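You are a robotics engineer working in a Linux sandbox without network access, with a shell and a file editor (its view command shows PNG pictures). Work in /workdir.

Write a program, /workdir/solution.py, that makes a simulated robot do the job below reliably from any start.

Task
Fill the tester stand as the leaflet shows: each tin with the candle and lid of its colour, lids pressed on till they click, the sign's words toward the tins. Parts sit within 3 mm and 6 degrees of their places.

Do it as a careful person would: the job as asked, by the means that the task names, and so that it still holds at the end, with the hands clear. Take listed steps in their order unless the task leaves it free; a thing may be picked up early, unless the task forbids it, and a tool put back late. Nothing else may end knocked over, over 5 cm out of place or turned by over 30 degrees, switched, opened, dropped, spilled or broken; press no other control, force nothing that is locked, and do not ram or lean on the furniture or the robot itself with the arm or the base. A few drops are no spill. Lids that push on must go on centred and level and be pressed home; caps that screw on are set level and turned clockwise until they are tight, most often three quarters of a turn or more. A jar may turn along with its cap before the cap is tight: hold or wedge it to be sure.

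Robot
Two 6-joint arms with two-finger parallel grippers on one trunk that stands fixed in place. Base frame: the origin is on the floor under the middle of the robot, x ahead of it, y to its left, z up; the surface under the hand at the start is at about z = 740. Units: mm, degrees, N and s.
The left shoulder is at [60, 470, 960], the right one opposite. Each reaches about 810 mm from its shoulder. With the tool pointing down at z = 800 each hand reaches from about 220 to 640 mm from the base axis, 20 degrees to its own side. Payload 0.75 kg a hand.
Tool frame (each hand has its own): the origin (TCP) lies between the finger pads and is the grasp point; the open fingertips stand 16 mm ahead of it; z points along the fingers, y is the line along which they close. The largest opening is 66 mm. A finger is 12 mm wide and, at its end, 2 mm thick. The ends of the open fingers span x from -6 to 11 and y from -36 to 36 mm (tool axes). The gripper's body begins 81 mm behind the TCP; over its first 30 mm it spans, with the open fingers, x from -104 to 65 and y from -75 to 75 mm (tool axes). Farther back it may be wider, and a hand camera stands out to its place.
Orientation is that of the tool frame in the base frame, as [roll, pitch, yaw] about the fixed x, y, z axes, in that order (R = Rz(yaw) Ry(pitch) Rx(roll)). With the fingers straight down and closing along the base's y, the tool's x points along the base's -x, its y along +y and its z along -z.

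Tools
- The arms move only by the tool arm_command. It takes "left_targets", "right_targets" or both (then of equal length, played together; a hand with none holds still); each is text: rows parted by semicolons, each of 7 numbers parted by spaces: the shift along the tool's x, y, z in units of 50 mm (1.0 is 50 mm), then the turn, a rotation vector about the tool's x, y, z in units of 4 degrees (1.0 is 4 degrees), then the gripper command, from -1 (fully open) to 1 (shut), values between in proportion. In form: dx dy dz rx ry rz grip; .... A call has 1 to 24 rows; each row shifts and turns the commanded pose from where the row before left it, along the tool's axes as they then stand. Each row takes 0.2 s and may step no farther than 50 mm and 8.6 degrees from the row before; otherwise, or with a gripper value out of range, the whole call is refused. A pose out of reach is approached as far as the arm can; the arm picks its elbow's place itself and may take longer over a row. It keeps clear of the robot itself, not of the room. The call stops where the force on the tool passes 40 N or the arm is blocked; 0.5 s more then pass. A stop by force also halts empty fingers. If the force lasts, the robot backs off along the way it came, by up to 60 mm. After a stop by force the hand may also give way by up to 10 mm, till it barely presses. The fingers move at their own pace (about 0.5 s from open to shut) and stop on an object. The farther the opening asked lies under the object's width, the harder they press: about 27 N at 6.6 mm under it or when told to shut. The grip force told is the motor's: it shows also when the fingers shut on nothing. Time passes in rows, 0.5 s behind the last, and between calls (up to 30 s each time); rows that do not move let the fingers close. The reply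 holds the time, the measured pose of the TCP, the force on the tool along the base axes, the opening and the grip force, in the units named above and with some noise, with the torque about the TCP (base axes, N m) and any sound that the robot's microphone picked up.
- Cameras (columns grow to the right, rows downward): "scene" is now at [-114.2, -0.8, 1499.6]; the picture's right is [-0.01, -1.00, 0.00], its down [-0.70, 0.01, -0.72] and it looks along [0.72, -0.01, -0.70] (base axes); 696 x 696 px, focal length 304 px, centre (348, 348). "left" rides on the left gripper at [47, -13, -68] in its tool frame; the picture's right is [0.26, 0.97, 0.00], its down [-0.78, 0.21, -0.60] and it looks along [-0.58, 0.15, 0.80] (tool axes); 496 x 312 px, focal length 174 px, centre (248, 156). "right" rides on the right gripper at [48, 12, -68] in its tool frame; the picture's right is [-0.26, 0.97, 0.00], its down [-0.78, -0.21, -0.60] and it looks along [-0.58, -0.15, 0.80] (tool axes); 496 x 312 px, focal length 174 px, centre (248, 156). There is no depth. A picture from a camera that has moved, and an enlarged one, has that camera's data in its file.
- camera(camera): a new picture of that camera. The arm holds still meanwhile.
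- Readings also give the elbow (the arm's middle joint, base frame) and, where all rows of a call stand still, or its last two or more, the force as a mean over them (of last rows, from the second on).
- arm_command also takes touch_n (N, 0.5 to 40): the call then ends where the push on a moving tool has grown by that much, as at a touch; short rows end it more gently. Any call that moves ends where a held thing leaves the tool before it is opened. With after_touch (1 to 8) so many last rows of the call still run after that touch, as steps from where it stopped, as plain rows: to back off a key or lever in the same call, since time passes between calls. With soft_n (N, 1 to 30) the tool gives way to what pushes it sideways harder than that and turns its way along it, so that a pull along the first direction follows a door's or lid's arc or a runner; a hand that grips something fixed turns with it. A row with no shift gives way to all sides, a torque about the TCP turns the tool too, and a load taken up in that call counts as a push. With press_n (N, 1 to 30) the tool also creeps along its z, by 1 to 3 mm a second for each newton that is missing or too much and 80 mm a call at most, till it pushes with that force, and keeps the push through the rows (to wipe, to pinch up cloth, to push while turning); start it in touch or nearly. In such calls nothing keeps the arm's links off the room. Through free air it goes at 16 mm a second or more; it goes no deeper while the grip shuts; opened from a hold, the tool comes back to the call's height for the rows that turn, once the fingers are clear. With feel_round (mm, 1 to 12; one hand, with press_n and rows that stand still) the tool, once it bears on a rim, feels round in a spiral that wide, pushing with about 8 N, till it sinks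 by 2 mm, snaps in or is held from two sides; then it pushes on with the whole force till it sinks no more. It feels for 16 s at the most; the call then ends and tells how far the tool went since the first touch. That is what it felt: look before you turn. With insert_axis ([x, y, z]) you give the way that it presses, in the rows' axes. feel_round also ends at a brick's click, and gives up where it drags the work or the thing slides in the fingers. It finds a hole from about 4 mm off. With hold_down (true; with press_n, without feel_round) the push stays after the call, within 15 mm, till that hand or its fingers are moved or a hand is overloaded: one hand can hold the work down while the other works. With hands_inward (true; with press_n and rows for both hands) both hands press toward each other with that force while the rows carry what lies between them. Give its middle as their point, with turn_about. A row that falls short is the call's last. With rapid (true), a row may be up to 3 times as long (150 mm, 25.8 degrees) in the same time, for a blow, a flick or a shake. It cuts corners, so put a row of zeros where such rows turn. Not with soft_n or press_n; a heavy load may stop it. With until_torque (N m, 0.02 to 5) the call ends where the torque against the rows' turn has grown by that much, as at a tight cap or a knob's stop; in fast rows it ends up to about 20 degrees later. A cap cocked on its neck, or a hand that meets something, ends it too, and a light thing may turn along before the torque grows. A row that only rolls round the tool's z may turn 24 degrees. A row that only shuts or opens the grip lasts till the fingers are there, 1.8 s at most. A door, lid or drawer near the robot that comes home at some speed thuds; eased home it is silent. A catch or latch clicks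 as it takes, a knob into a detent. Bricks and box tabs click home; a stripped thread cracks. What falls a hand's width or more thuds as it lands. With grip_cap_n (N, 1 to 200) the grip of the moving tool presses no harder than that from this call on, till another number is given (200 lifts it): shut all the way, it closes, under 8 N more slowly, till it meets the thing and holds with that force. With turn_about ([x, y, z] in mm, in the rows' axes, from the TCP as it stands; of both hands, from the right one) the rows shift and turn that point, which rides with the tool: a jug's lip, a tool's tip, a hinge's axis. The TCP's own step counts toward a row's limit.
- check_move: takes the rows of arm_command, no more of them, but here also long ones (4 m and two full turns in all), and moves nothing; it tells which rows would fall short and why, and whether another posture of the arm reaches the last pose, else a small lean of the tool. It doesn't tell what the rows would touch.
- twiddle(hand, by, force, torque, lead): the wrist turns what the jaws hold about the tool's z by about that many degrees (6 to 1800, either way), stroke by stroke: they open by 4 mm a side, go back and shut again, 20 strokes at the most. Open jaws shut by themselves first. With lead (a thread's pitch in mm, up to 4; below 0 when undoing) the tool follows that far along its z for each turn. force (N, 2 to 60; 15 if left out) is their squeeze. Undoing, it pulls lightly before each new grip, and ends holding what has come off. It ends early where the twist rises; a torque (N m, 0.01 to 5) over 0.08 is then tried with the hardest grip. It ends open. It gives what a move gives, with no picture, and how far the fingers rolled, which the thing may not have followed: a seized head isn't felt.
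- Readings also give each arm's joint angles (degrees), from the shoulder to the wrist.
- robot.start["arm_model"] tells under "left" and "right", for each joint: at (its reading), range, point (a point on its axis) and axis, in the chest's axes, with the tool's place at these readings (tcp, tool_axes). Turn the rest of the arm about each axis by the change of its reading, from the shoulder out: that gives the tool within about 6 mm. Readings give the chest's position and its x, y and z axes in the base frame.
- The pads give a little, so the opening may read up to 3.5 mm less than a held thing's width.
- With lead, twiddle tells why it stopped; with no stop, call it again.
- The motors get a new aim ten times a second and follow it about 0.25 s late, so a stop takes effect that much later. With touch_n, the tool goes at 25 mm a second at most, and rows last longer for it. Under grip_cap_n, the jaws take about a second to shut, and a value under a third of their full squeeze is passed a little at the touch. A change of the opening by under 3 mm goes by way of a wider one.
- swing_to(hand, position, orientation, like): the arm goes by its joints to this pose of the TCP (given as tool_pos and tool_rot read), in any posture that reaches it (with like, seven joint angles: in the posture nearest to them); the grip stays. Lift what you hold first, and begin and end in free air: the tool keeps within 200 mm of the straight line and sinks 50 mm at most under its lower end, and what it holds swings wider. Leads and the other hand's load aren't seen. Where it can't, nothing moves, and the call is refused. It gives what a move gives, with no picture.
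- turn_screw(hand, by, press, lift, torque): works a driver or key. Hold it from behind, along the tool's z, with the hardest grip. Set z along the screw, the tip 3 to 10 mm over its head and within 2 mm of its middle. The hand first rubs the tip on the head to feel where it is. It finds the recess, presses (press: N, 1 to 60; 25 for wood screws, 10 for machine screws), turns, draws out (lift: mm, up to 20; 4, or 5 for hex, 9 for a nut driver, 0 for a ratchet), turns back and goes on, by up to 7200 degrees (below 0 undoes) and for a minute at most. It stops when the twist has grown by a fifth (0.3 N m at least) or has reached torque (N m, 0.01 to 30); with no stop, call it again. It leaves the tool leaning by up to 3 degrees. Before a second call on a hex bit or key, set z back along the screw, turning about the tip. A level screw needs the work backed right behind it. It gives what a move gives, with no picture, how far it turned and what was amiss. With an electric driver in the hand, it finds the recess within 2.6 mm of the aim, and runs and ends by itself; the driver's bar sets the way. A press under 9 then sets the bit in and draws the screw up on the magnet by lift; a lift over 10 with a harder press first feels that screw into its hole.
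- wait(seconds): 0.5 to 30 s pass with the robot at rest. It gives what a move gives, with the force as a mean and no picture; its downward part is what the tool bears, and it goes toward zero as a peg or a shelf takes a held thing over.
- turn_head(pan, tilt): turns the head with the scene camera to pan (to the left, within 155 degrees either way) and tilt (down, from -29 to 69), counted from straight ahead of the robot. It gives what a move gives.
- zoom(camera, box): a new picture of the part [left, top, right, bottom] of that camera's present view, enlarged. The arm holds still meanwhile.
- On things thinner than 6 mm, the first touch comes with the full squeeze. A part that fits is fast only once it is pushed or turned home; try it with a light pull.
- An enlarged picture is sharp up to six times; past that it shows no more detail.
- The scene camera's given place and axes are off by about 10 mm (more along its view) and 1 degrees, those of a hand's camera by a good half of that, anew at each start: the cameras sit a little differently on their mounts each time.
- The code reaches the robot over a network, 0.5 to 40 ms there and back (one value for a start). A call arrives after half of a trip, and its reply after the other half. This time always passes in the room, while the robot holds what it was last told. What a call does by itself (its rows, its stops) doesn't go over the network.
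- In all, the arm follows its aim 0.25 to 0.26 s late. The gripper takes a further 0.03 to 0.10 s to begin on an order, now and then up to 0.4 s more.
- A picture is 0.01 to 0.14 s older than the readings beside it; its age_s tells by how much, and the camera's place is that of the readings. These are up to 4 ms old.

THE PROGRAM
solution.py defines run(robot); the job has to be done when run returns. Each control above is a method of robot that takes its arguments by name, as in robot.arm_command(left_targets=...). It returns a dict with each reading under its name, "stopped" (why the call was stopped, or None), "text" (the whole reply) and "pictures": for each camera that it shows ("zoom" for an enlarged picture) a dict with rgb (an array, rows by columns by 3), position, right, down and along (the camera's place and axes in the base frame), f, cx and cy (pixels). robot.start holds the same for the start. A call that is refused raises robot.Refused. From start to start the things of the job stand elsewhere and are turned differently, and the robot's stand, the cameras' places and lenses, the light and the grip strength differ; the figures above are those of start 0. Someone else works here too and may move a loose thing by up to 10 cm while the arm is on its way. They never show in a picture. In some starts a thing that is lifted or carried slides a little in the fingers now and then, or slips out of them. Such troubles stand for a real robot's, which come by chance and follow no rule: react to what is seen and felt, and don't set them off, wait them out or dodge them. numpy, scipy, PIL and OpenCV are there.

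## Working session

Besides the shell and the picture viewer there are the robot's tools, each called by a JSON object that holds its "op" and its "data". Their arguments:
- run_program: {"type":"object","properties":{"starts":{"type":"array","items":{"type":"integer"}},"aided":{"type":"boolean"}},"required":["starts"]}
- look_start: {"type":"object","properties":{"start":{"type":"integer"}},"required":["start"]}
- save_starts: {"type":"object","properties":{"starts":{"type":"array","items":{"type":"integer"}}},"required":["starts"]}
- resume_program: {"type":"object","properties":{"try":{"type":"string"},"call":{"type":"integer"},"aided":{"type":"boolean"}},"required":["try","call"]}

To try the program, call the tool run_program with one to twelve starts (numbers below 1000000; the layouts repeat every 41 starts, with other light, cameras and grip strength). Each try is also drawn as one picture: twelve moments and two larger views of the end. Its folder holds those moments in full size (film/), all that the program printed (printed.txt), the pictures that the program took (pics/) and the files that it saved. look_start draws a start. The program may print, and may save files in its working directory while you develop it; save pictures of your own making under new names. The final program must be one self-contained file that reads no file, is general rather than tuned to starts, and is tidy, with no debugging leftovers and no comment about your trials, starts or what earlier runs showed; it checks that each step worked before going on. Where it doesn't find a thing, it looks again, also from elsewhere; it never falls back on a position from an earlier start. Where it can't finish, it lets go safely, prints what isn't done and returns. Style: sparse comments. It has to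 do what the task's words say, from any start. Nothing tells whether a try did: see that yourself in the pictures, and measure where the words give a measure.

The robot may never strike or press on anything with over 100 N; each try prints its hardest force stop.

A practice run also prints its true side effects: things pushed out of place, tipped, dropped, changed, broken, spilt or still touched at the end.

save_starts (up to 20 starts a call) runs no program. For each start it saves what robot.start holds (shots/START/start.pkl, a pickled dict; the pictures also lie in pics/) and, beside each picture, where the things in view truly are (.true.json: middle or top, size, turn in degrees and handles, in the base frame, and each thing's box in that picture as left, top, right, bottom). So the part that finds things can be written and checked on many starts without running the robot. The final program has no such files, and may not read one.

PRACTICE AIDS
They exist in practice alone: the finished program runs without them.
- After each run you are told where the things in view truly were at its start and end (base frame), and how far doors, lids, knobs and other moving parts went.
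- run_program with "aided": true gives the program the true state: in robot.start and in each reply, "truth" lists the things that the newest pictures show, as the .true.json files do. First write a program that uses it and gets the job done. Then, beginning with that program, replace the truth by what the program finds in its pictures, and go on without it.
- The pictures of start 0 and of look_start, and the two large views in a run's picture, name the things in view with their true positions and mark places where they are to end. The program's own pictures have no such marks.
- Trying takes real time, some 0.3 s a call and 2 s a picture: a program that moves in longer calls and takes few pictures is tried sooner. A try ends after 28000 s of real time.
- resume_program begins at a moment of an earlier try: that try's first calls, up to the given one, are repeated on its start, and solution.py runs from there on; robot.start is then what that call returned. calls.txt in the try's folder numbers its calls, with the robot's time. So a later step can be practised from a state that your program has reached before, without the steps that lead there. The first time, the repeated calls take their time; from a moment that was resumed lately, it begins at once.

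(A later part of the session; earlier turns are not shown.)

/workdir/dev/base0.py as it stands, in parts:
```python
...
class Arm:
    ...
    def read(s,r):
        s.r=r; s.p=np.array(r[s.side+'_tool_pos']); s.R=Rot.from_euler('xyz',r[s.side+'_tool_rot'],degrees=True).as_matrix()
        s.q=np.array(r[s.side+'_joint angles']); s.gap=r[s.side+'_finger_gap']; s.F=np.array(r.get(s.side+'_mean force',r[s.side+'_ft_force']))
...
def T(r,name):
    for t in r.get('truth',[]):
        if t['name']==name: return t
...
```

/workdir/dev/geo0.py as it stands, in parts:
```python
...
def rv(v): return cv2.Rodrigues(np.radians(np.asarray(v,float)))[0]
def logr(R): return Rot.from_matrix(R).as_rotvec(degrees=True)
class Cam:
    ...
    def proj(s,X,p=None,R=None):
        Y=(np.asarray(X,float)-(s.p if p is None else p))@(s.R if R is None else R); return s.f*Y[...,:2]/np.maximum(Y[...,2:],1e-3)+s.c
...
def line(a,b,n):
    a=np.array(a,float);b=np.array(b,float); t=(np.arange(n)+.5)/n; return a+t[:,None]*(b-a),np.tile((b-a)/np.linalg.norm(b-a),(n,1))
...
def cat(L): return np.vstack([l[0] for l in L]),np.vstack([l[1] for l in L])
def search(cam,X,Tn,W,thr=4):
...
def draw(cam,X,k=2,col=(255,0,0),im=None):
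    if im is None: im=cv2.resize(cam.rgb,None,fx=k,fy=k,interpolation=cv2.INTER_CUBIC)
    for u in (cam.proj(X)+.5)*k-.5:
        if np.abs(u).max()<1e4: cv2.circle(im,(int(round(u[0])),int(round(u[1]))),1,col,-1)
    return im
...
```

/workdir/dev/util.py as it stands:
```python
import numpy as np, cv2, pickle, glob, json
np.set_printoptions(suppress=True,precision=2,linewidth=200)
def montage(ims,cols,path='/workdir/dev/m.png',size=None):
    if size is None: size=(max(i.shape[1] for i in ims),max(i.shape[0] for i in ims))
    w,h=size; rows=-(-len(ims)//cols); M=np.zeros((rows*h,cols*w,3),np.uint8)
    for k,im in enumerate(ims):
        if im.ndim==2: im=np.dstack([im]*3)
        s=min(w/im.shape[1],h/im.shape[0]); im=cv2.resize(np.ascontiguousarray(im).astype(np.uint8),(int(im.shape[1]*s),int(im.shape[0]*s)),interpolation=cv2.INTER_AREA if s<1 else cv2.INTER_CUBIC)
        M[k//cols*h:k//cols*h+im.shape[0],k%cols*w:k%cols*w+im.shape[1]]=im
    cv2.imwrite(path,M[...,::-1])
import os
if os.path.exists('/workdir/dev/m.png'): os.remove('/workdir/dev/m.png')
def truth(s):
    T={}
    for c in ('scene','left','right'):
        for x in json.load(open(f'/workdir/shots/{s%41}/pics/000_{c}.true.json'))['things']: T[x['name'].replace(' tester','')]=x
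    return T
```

View /workdir/dev/m.png

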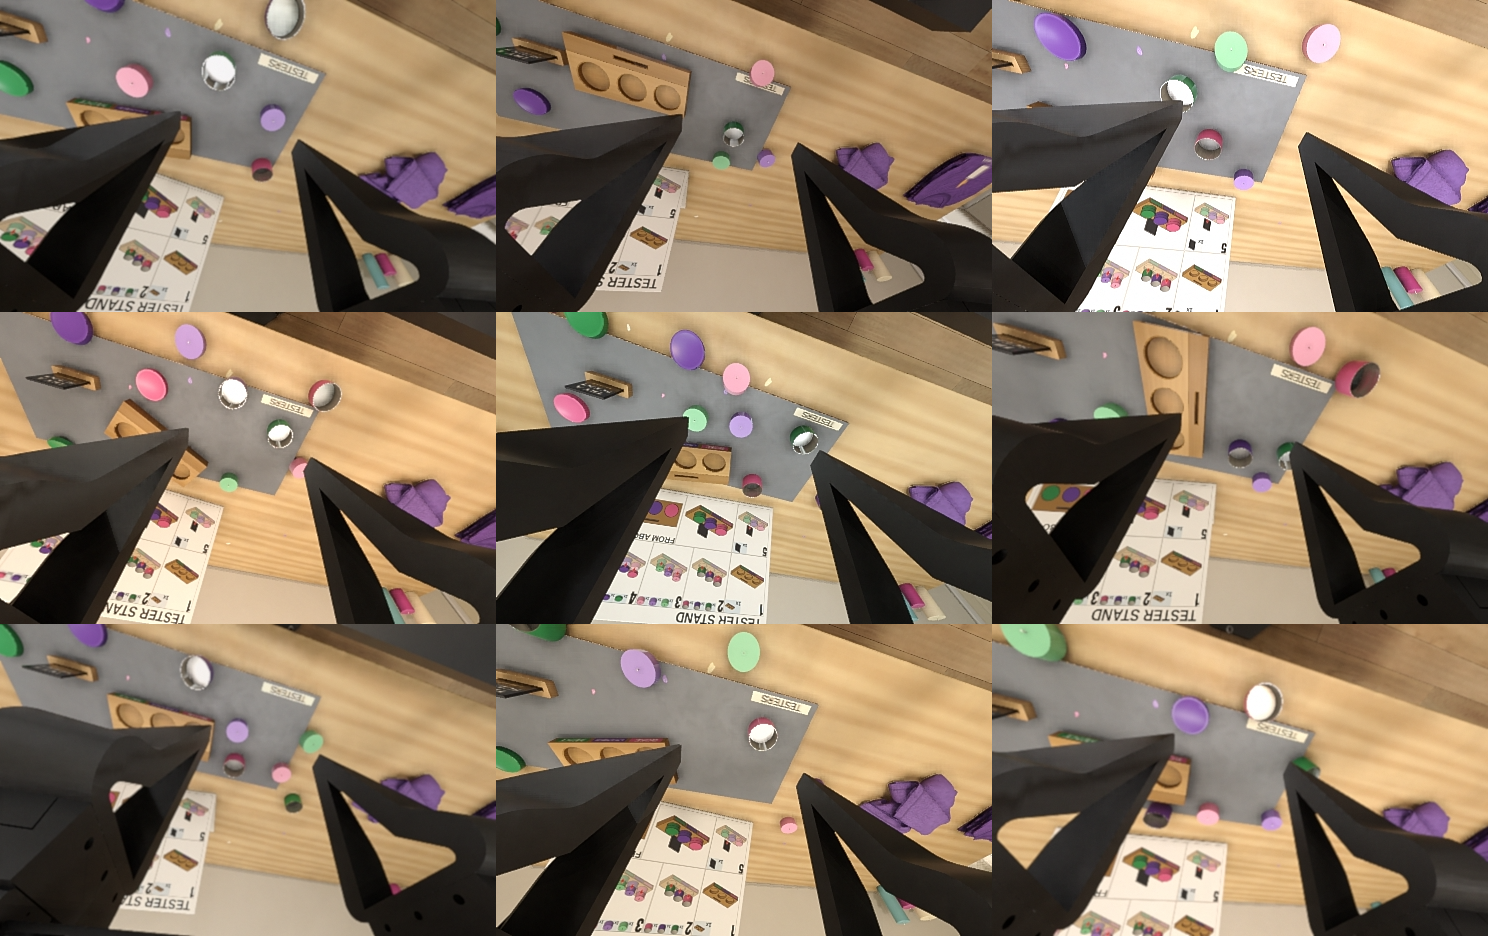

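```bash
cd /workdir/dev; cat > t4.py <<'EOF'
from geo0 import *
for c in ('left','right'):
  P=[]
  for s in range(31):
    d=pickle.load(open(f'../shots/{s}/start.pkl','rb'))
    k=Cam(d['pictures'][c]); R=Rot.from_euler('xyz',d[c+'_tool_rot'],degrees=True).as_matrix()
    if s==0: R0=R.T@k.R
    P.append(np.r_[R.T@(k.p-d[c+'_tool_pos']),logr(R.T@k.R@R0.T)])
  P=np.array(P); print(c,P.mean(0),P.std(0),P.min(0),P.max(0))
L=pickle.load(open('../runs/004_start5/log.pkl','rb'))
H=[l for l in L if l['side']=='right' and l['tag']=='fing']
g=lambda im:(255*(im/255.)**.45).astype(np.uint8)
d=pickle.load(open(f'../shots/12/start.pkl','rb'))
montage([g(H[0]['pic']['rgb']),g(H[2]['pic']['rgb']),g(H[3]['pic']['rgb']),g(d['pictures']['left']['rgb'])],2,size=(992,624))
EOF
python3 t4.py
```

```text
left [ 47.66 -12.62 -67.92  -0.07   0.04  -0.02] [0.44 0.21 0.32 0.06 0.05 0.06] [ 47.03 -13.01 -68.21  -0.17  -0.05  -0.13] [ 49.56 -12.27 -66.5    0.09   0.17   0.09]
right [ 47.7   12.64 -68.12   0.01   0.06  -0.  ] [0.77 0.53 0.61 0.05 0.05 0.06] [ 46.65  11.81 -68.49  -0.09  -0.05  -0.13] [ 51.33  14.21 -64.9    0.16   0.19   0.09]
```

View /workdir/dev/m.png

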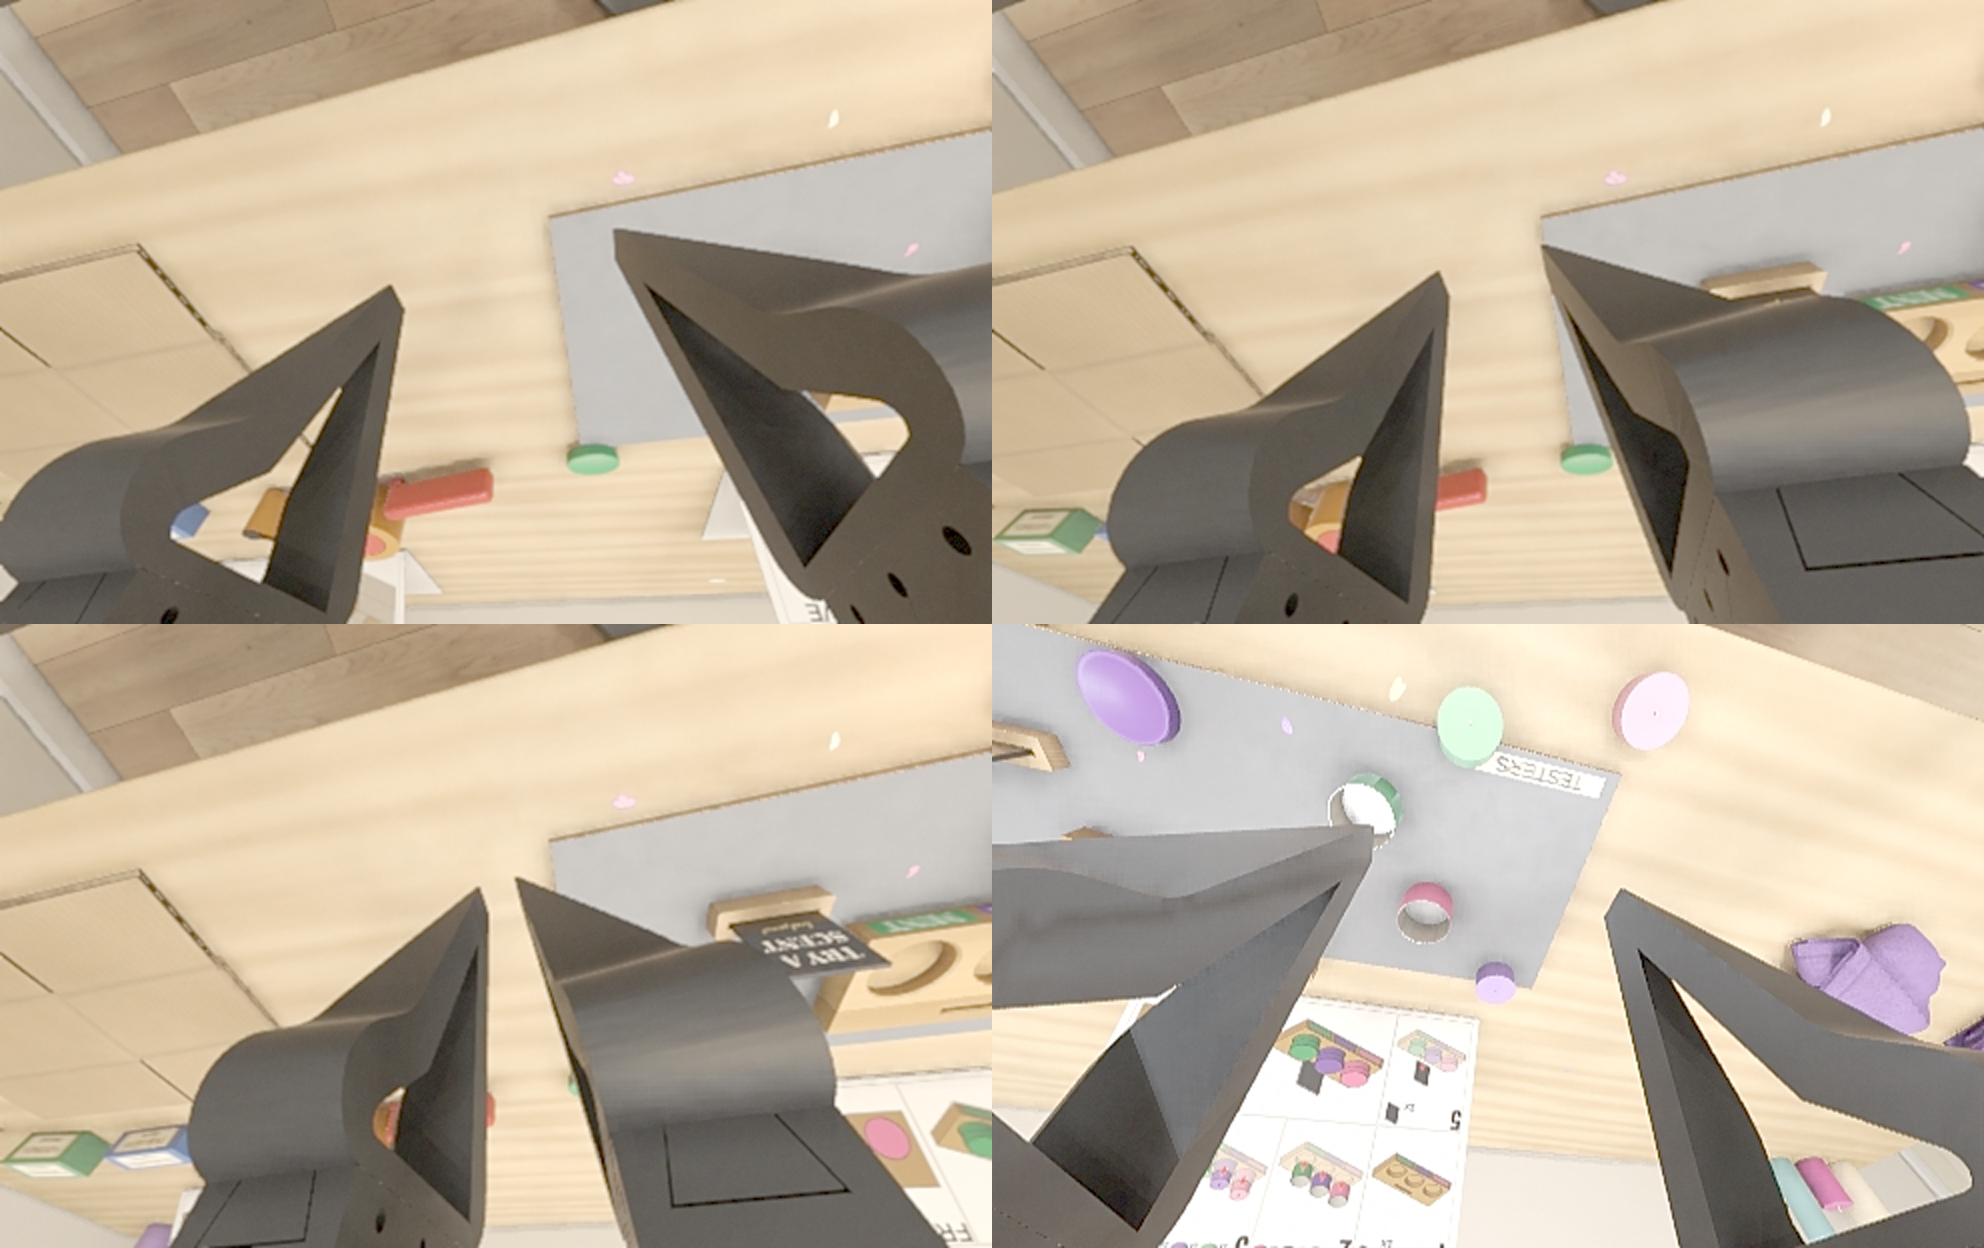

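```bash
cd /workdir/dev; cat > t5.py <<'EOF'
from geo0 import *
def toolcam(pic,p,R):
    k=Cam(pic); k.p=R.T@(k.p-p); k.R=R.T@k.R; k.p0=k.p.copy(); k.R0=k.R.copy(); return k
L=pickle.load(open('../runs/004_start5/log.pkl','rb'))
l=[l for l in L if l['side']=='right' and l['tag']=='fing'][0]; k=toolcam(l['pic'],l['p'],l['R']); print(k.R.round(4).tolist())
obs=[(66,-1,0,390,287),(66,-1,1,404,309),(66,-1,2,355,597),(66,-1,3,175,423),(66,1,0,615,230),(66,1,1,615,258),(66,1,2,785,565),(66,1,3,900,274),
(30,-1,0,447,272),(30,-1,1,457,296),(30,-1,2,438,592),(30,-1,3,262,405),(30,1,0,550,245),(30,1,3,735,297),(10,-1,0,480,265),(10,-1,1,488,287),(10,-1,3,313,396),(10,1,0,515,254),(10,1,3,685,319)]
def pts(m): return np.array([[m[0],m[1],16],[m[2],0,16],[m[3],0,m[4]],m[5:8]])
def res(x):
    P=pts(x[6:]); p=k.p+x[:3]; R=rv(x[3:6])@k.R
    return np.r_[np.concatenate([(k.proj((P[i]+[0,g/2,0])*[1,s,1],p,R)-[u/2-.25,v/2-.25])*(1 if i<2 else .3) for g,s,i,u,v in obs]),x[:3]/8,x[3:6]/.6,(x[6]+x[8])/2-3.4]
r=least_squares(res,np.r_[np.zeros(6),8.5,.5,-2,-18,-50,16,15,-30]); print(r.x,np.abs(r.fun).max())
P=pts(r.x[6:])
# lines: m = near tip x, tip thickness, far tip x, far slope, near slope, outer slope, inner offset
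m0=np.array([P[0,0],P[0,1],P[1,0],(P[2,0]-P[1,0])/(16-P[2,2]),(P[3,0]-P[0,0])/(16-P[3,2]),(P[3,1]-P[0,1])/(16-P[3,2]),0]); print(m0)
def fing(m,g):
    E=[];D=[]
    for s in (-1,1):
        f=lambda x,y,z:(x,s*(y+g/2+m[6]),z)
        E+=[line(f(m[2]+m[3]*2,0,14),f(m[2]+m[3]*55,0,-39),20),line(f(m[2]+1,0,16),f(m[0]-1,0,16),6),line(f(m[0]+2*m[4],m[1]+2*m[5],14),f(m[0]+30*m[4],m[1]+30*m[5],-14),14)]
        D+=[[1,0,0]]*20+[[0,0,-1]]*6+[[0,-s,0]]*14
    return cat(E)+(np.array(D,float),)
G=[]
for s in range(31):
    d=pickle.load(open(f'../shots/{s}/start.pkl','rb'))
    for c in ('left','right'):
        R=Rot.from_euler('xyz',d[c+'_tool_rot'],degrees=True).as_matrix()
        V=[(toolcam(d['pictures'][c],np.array(d[c+'_tool_pos']),R),66)]
        if s in (2,5,19):
            V+=[(toolcam(l['pic'],l['p'],l['R']),round(l['gap'])) for l in pickle.load(open(f'../runs/004_start{s}/log.pkl','rb')) if l['side']==c and l['tag']=='fing' and l['gap']>40]
        G.append((s,c,V))
for s,c,V in G:
    k=V[0][0]; X,Tn,D=fing(m0,66)
    dark=cv2.GaussianBlur((k.rgb.max(2)<85).astype(np.float32),(0,0),2)
    o=np.stack(np.meshgrid(np.arange(-15,15.1,1.5),np.arange(-15,15.1,1.5),np.arange(-30,31,3)),-1).reshape(-1,3)@k.R.T
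    def at(Y):
        u=k.proj(Y[None]-o[:,None]).astype(np.float32); return cv2.remap(dark,u[...,0],u[...,1],cv2.INTER_LINEAR,borderMode=cv2.BORDER_REPLICATE).mean(1)
    sc=at(X+1.5*D)-at(X-1.5*D)
    for v,g in V: v.p=k.p0+o[sc.argmax()]; v.R=k.R0; v.p0=k.p0; v.R0=k.R0
m=m0.copy(); xs=np.array([np.r_[V[0][0].p-V[0][0].p0,0,0,0] for s,c,V in G])
from scipy.sparse import lil_matrix
for W in (8,4,3,2,2):
    M=[[search(v,*fing(m,g)[:2],W,15) for v,g in V] for s,c,V in G]
    def rs(i,m,x):
        V=G[i][2]; k=V[0][0]; p=k.p0+x[:3]; R=rv(x[3:])@k.R0
        return np.r_[np.concatenate([((v.proj(fing(m,g)[0][ok],p,R)-mm[ok])*n[ok]).sum(1) for (v,g),(mm,n,ok,_) in zip(V,M[i])]),x[:3]/8*.3,x[3:]/.6*.3]
    for it in range(4):
        N=7+6*len(G); H=np.zeros((N,N)); b=np.zeros(N); med=[]
        for i in range(len(G)):
            z=np.r_[m,xs[i]]; r0=rs(i,m,xs[i]); J=np.array([(rs(i,(z+e)[:7],(z+e)[7:])-r0)/1e-4 for e in np.eye(13)*1e-4]).T
            w=1/(1+(r0/(W/5))**2); w[-6:]=1; I=np.r_[0:7,7+6*i:13+6*i]; H[np.ix_(I,I)]+=J.T@(J*w[:,None]); b[I]+=J.T@(w*r0); med.append(np.median(np.abs(r0)))
        H[6,6]+=1e3; H+=1e-4*np.eye(N)
        dz=-np.linalg.solve(H,b); m=m+dz[:7]; xs=xs+dz[7:].reshape(-1,6)
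    for (s,c,V),x in zip(G,xs):
        for v,g in V: v.p=v.p0+x[:3]; v.R=rv(x[3:])@v.R0
    print(W,m.round(3).tolist(),np.median(med),max(med))
Y=np.array([np.r_[V[0][0].R0.T@x[:3],V[0][0].R0.T@x[3:]] for (s,c,V),x in zip(G,xs)]); print(Y.mean(0),Y.std(0),Y.min(0),Y.max(0))
for i,(s,c,V) in enumerate(G):
    if s in (2,5,19): print(s,c,xs[i])
pickle.dump([(s,c,[(v.rgb,v.p,v.R,g) for v,g in V]) for s,c,V in G],open('fing.pkl','wb'))
EOF
time python3 t5.py
```

```text
[[-0.2562, -0.7749, -0.5778], [0.9666, -0.2057, -0.1527], [-0.0005, -0.5977, 0.8017]]
[  5.78  -1.71  -4.75  -0.6    0.02   0.61   7.66   0.36  -1.04 -10.86 -55.33  18.58  22.67 -35.14] 2.4188521925423685
[ 7.66  0.36 -1.04 -0.14  0.21  0.44  0.  ]
8 [8.261, 2.371, -1.319, -0.171, 0.264, 0.235, 0.277] 0.1193578079691653 0.29275139379914006
4 [8.309, 1.511, -1.685, -0.171, 0.262, 0.245, 0.428] 0.09874257581797616 0.2536866935258811
3 [8.25, 1.352, -1.818, -0.171, 0.261, 0.249, 0.522] 0.09582254053737335 0.26284411252256007
2 [8.285, 1.109, -1.865, -0.171, 0.261, 0.249, 0.571] 0.09011625167804638 0.24421920300553873
2 [8.271, 1.041, -1.915, -0.171, 0.26, 0.25, 0.615] 0.08724462821626061 0.23279255680173502
[ 0.1   1.68 -0.81  0.41 -0.01  0.07] [4.22 3.33 6.24 0.64 1.76 0.64] [ -7.8   -6.01 -13.35  -1.34  -2.85  -1.66] [ 8.29 13.   15.05  1.5   3.06  1.2 ]
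2 left [ 1.63  1.35  8.45  2.2  -0.43  1.24]
2 right [-7.94 -6.66 11.78 -0.78 -0.28  0.33]
5 left [-6.82  4.3   4.71  1.52 -0.69  0.14]
5 right [ 5.58 -3.98 -8.19 -1.91  0.77 -0.22]
19 left [-0.78  5.47  4.74  1.77  0.4   0.72]
19 right [-0.75 -4.72 -2.62 -0.78 -0.51 -0.02]
real	0m7.360s
user	0m7.064s
sys	0m0.666s
```

```bash
cd /workdir/dev; sed -i "s/l\['gap'\]>40/l['gap']>5/" t5.py; cat >> t5.py <<'EOF'
ims=[]
for i,(s,c,V) in enumerate(G):
    if s==5 and c=='right':
        for v,g in V[1:]:
            X,Tn,D=fing(m,g); mm,n,ok,_=search(v,X,Tn,3,15); sg=np.sign(((v.proj(X+D)-v.proj(X))*n).sum(1))
            print(g,(((mm-v.proj(X))*n).sum(1)*sg*ok).reshape(2,40)[:,::2].round(1))
            ims.append(draw(v,X,3)[250:,300:1300])
montage([ims[0],ims[2]],2)
EOF
python3 t5.py
```

```text
[[-0.2562, -0.7749, -0.5778], [0.9666, -0.2057, -0.1527], [-0.0005, -0.5977, 0.8017]]
[  5.78  -1.71  -4.75  -0.6    0.02   0.61   7.66   0.36  -1.04 -10.86 -55.33  18.58  22.67 -35.14] 2.4188521925423685
[ 7.66  0.36 -1.04 -0.14  0.21  0.44  0.  ]
8 [8.148, 1.105, -1.939, -0.173, 0.239, 0.31, 0.787] 0.1236677388033482 0.3731682353133917
4 [7.965, 0.62, -2.45, -0.17, 0.238, 0.322, 0.92] 0.11075035938071495 0.30438856033201117
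3 [7.928, 0.543, -2.521, -0.17, 0.239, 0.32, 0.975] 0.09329880813043656 0.2708633379127112
2 [7.938, 0.509, -2.526, -0.17, 0.24, 0.318, 0.987] 0.08990774080166732 0.2313059545163338
2 [7.948, 0.478, -2.532, -0.17, 0.24, 0.318, 1.002] 0.09259305516335564 0.2342881730788137
[ 0.08  2.27 -1.62  0.4   0.    0.07] [4.19 3.41 6.31 0.61 1.8  0.61] [ -7.88  -4.87 -14.25  -1.3   -2.91  -1.59] [ 8.27 13.7  14.4   1.37  3.17  1.18]
2 left [0.66 0.36 7.44 1.71 0.34 1.02]
2 right [-8.64 -6.18 10.56 -0.53  0.25  0.43]
5 left [-7.41  3.99  3.39  1.38 -0.25  0.1 ]
5 right [ 5.6  -3.92 -9.28 -1.91  0.81 -0.27]
19 left [-1.09  5.25  3.57  1.67  0.66  0.71]
19 right [-0.92 -4.71 -3.82 -0.78 -0.37 -0.1 ]
66 [[ 0.   0.   0.  -0.1  0.   0.  -0.1 -0.1  0.   0.  -0.2 -0.1 -0.1 -0.  -0.   0.1  0.1  0.1  0.1  0.4]
 [-0.  -0.   0.   0.   0.   0.1 -0.   0.1  0.   0.2 -0.4 -0.1 -0.1 -0.4 -0.1  0.   0.1  0.3  0.5  0.6]]
50 [[-0.2  0.1  0.4  0.4  0.5  0.8  1.   1.2  1.3  1.8 -0.4 -0.2 -0.2 -0.  -0.1 -0.  -0.1 -0.1 -0.   0. ]
 [-0.5 -0.4 -0.1  0.1  0.4  0.6  0.8  1.   1.3  1.7 -0.9 -0.6 -0.9 -0.1 -0.   0.   0.1  0.2  0.3  0.4]]
30 [[-0.1  0.1  0.6  0.7  1.5  1.7  2.3  2.9  3.2  0.  -0.6 -0.5 -0.5  0.  -0.1 -0.1 -0.1 -0.2 -0.2 -0.4]
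 [-1.  -0.7 -0.3  0.2  0.6  1.2  1.7  2.4  3.1  0.  -1.4 -1.2 -1.4  0.1  0.1  0.1  0.   0.1  0.1  0.1]]
10 [[-0.5  0.1  0.8  1.3  1.8  2.9 -0.  -0.  -0.  -0.  -0.9 -0.9 -0.7  0.1 -0.1 -0.2 -0.3 -0.5 -0.6 -0.7]
 [ 1.1  0.8  0.2 -0.6 -1.4 -2.1 -3.1 -0.  -0.  -0.   1.6  1.7  1.7  0.4  0.4  0.2  0.2  0.  -0.1 -0.2]]
```

View /workdir/dev/m.png

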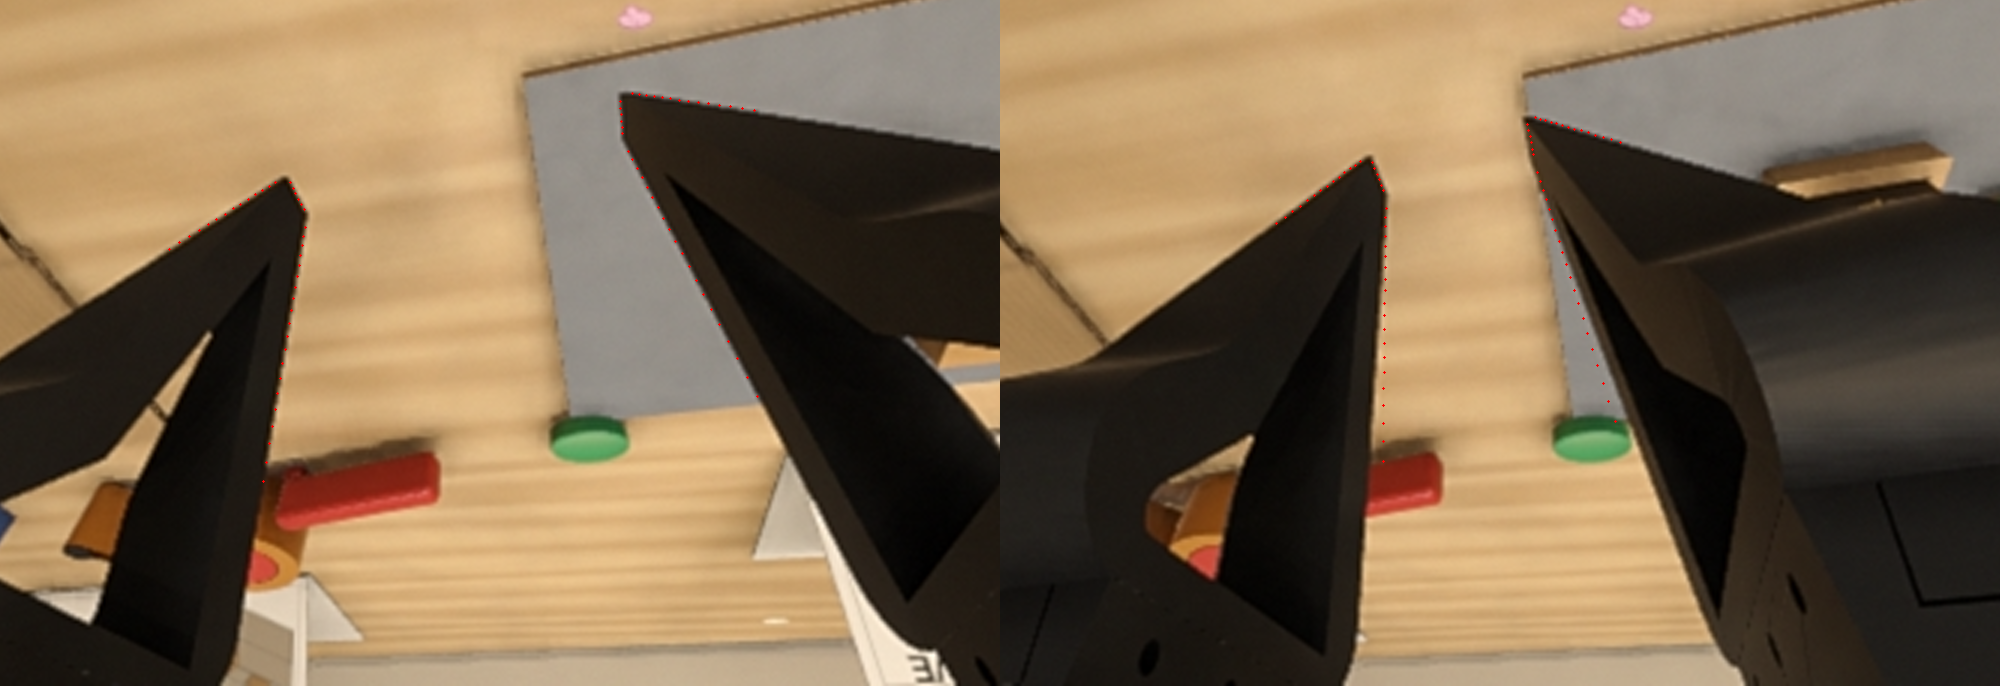

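```bash
cd /workdir/dev; python3 - <<'EOF'
s=open('t5.py').read()
s=s.replace("(16-P[3,2]),0]); print(m0)","(16-P[3,2]),0,0]); m0=np.array([8,.5,-2,-.2,.24,.36,0,.05])")
s=s.replace("f(m[2]+m[3]*2,0,14),f(m[2]+m[3]*55,0,-39)","f(m[2]+m[3]*2,2*m[7],14),f(m[2]+m[3]*55,55*m[7],-39)")
s=s.replace("N=7+6","N=8+6").replace("[:7]","[:8]").replace("[7:]","[8:]").replace("np.eye(13)","np.eye(14)").replace("np.r_[0:7,7+6*i:13+6*i]","np.r_[0:8,8+6*i:14+6*i]").replace("H[6,6]+=1e3; ","")
s=s.replace("montage([ims[0],ims[2]],2)","")
open('t5.py','w').write(s)
EOF
python3 t5.py | tail -18; cat > t6.py <<'EOF'
from geo0 import *
G=pickle.load(open('fing.pkl','rb'))
xs=np.arange(-30,45,.5);ys=np.arange(-2,40,.5);zs=np.arange(-70,18,1.)
V=np.stack(np.meshgrid(xs,ys,zs,indexing='ij'),-1).reshape(-1,3).astype(np.float32); out=np.zeros(len(V)); n=0
for s,c,W in G:
    for rgb,p,R,g in W:
        b=(cv2.blur(rgb,(2,2)).max(2)>120)
        for sg in (-1,1):
            Y=(((V+np.float32([0,g/2,0]))*np.float32([1,sg,1]))-p.astype(np.float32))@R.astype(np.float32); u=np.round(173.6*Y[:,:2]/np.maximum(Y[:,2:],1e-3)+[247.5,155.5]).astype(int)
            ok=(u[:,0]>=0)&(u[:,0]<496)&(u[:,1]>=0)&(u[:,1]<312)&(Y[:,2]>12)
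            out[ok]+=b[u[ok,1],u[ok,0]]
O=(out<3).reshape(len(xs),len(ys),len(zs))
for k in range(len(zs)-1,0,-4):
    o=O[:,:,k-1]
    if o.any():
        r=[]
        for y in (1,3,6,10,15,20,25,30):
            a=o[:,int((y+2)*2)]; r.append('%d:[%.0f %.0f]'%(y,xs[a].min(),xs[a].max()) if a.any() else '')
        print(zs[k-1],'y',ys[o.any(0)].min(),ys[o.any(0)].max(),*r)
EOF
python3 t6.py
```

```text
3 [8.984, 1.947, -0.744, -0.361, 0.202, 0.437, 0.019, 0.1] 0.07292857617197449 0.14611436213538231
2 [8.977, 1.951, -0.749, -0.361, 0.202, 0.437, 0.025, 0.1] 0.06945061020417796 0.11394209654514749
2 [8.983, 1.952, -0.743, -0.361, 0.202, 0.437, 0.026, 0.1] 0.07040294437323394 0.1196654811084622
[ 0.22 -0.35  0.44 -0.04 -0.07  0.08] [3.52 3.73 6.37 0.38 0.43 0.33] [ -9.14  -9.33 -12.15  -1.04  -1.09  -0.77] [ 7.03 11.37 16.22  0.99  1.18  0.95]
2 left [ 1.68 -2.68 11.22 -0.11 -0.51  0.2 ]
2 right [-8.89 -5.21 12.83  0.17  0.75  0.61]
5 left [-8.07  1.76  5.92 -0.01  0.44 -0.38]
5 right [ 7.08 -0.53 -5.25 -0.24 -0.2   0.51]
19 left [-0.68  3.01  6.77  0.34  0.46  0.15]
19 right [-0.75 -1.66 -0.6   0.88 -0.44  0.58]
66 [[ 0.   0.2  0.2  0.1  0.1  0.   0.   0.1  0.1 -0.2 -0.  -0.  -0.1 -0.   0.2 -0.   0.  -0.1  0.1  0.1]
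 [ 0.1  0.  -0.  -0.2 -0.1 -0.1 -0.2 -0.1 -0.3 -0.1 -0.4 -0.1 -0.  -0.  -0.  -0.1 -0.   0.  -0.2  0. ]]
50 [[-0.   0.1  0.  -0.   0.   0.1  0.1  0.1  0.1 -0.  -0.1 -0.1 -0.1  0.1  0.   0.   0.   0.   0.1  0.1]
 [-0.1  0.   0.   0.1 -0.  -0.  -0.1 -0.1 -0.  -0.  -0.3  0.  -0.3 -0.1 -0.1 -0.  -0.1 -0.1 -0.  -0. ]]
30 [[ 0.1 -0.2  0.1  0.1  0.1  0.1  0.2  0.3  0.1 -0.1 -0.  -0.  -0.1  0.1  0.1  0.1  0.2  0.2  0.1  0. ]
 [ 0.   0.1  0.   0.  -0.   0.   0.  -0.   0.   0.1 -0.1  0.1  0.   0.  -0.  -0.1 -0.  -0.1 -0.1 -0.1]]
10 [[-0.   0.3  0.3 -0.2  0.3  0.4  0.3  0.2  0.1  0.1  0.  -0.1 -0.1  0.2  0.2  0.2  0.2  0.2  0.2  0.2]
 [ 0.1  0.1  0.1  0.2  0.2  0.3  0.5  0.6  0.7  0.6 -0.2 -0.2 -0.3  0.1  0.1  0.1  0.1  0.  -0.1 -0.1]]
16.0 y 1.0 39.5 1:[-1 8] 3:[-4 8] 6:[-8 6] 10:[-12 2] 15:[-18 -2] 20:[-25 -5] 25:[-30 -9] 30:[-30 -12]
12.0 y 0.5 39.0 1:[-2 10] 3:[-4 9] 6:[-8 7] 10:[-14 4] 15:[-20 0] 20:[-26 -3] 25:[-30 -7] 30:[-30 -10]
8.0 y 1.0 39.0 1:[-2 10] 3:[-6 10] 6:[-10 10] 10:[-14 6] 15:[-21 3] 20:[-26 -0] 25:[-30 -5] 30:[-30 -8]
4.0 y 1.0 39.5 1:[0 11] 3:[-6 12] 6:[-10 11] 10:[-16 8] 15:[-22 5] 20:[-28 1] 25:[-30 -2] 30:[-30 -6]
0.0 y 1.5 39.5  3:[-8 13] 6:[-12 12] 10:[-16 11] 15:[-22 8] 20:[-28 4] 25:[-30 -0] 30:[-30 -4]
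-4.0 y 1.5 39.5  3:[-8 14] 6:[-12 14] 10:[-17 12] 15:[-24 10] 20:[-30 6] 25:[-30 2] 30:[-30 -2]
-8.0 y 2.0 39.5  3:[-9 15] 6:[-13 14] 10:[-18 14] 15:[-24 12] 20:[-30 8] 25:[-30 4] 30:[-30 0]
-12.0 y 2.5 39.5  3:[-10 16] 6:[-14 16] 10:[-19 15] 15:[-26 14] 20:[-30 10] 25:[-30 6] 30:[-30 2]
-16.0 y 3.0 39.5  3:[-6 18] 6:[-15 17] 10:[-20 16] 15:[-26 15] 20:[-30 12] 25:[-30 8] 30:[-30 4]
-20.0 y 3.0 39.5  3:[3 18] 6:[-16 18] 10:[-21 18] 15:[-28 16] 20:[-30 14] 25:[-30 10] 30:[-30 7]
-24.0 y 3.5 39.5   6:[-17 19] 10:[-22 18] 15:[-29 18] 20:[-30 16] 25:[-30 12] 30:[-30 10]
-28.0 y 4.0 39.5   6:[-18 20] 10:[-23 20] 15:[-30 18] 20:[-30 18] 25:[-30 15] 30:[-30 12]
-32.0 y 4.0 39.5   6:[-19 22] 10:[-24 21] 15:[-30 20] 20:[-30 19] 25:[-30 16] 30:[-30 13]
-36.0 y 4.5 39.5   6:[-20 22] 10:[-25 22] 15:[-30 21] 20:[-30 20] 25:[-30 19] 30:[-30 18]
-40.0 y 5.0 39.5   6:[-20 24] 10:[-26 23] 15:[-30 22] 20:[-30 22] 25:[-30 22] 30:[-30 22]
-44.0 y 5.0 39.5   6:[-20 25] 10:[-27 25] 15:[-30 26] 20:[-30 26] 25:[-30 26] 30:[-30 24]
-48.0 y 5.5 39.5   6:[-12 28] 10:[-28 28] 15:[-30 29] 20:[-30 29] 25:[-30 28] 30:[-30 44]
-52.0 y -1.5 39.5   6:[-17 30] 10:[-29 32] 15:[-30 31] 20:[-30 30] 25:[-30 44] 30:[-30 44]
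-56.0 y -2.0 39.5 1:[30 33]  6:[-14 33] 10:[-26 33] 15:[-30 32] 20:[-30 44] 25:[-30 44] 30:[-30 44]
-60.0 y -2.0 39.5 1:[30 36] 3:[-6 35] 6:[-12 35] 10:[-21 44] 15:[-30 44] 20:[-30 44] 25:[-30 44] 30:[-30 44]
-64.0 y -2.0 39.5 1:[-30 44] 3:[-30 44] 6:[-30 44] 10:[-30 44] 15:[-30 44] 20:[-30 44] 25:[-30 44] 30:[-30 44]
-68.0 y -2.0 39.5 1:[-30 44] 3:[-30 44] 6:[-30 44] 10:[-30 44] 15:[-30 44] 20:[-30 44] 25:[-30 44] 30:[-30 44]
```

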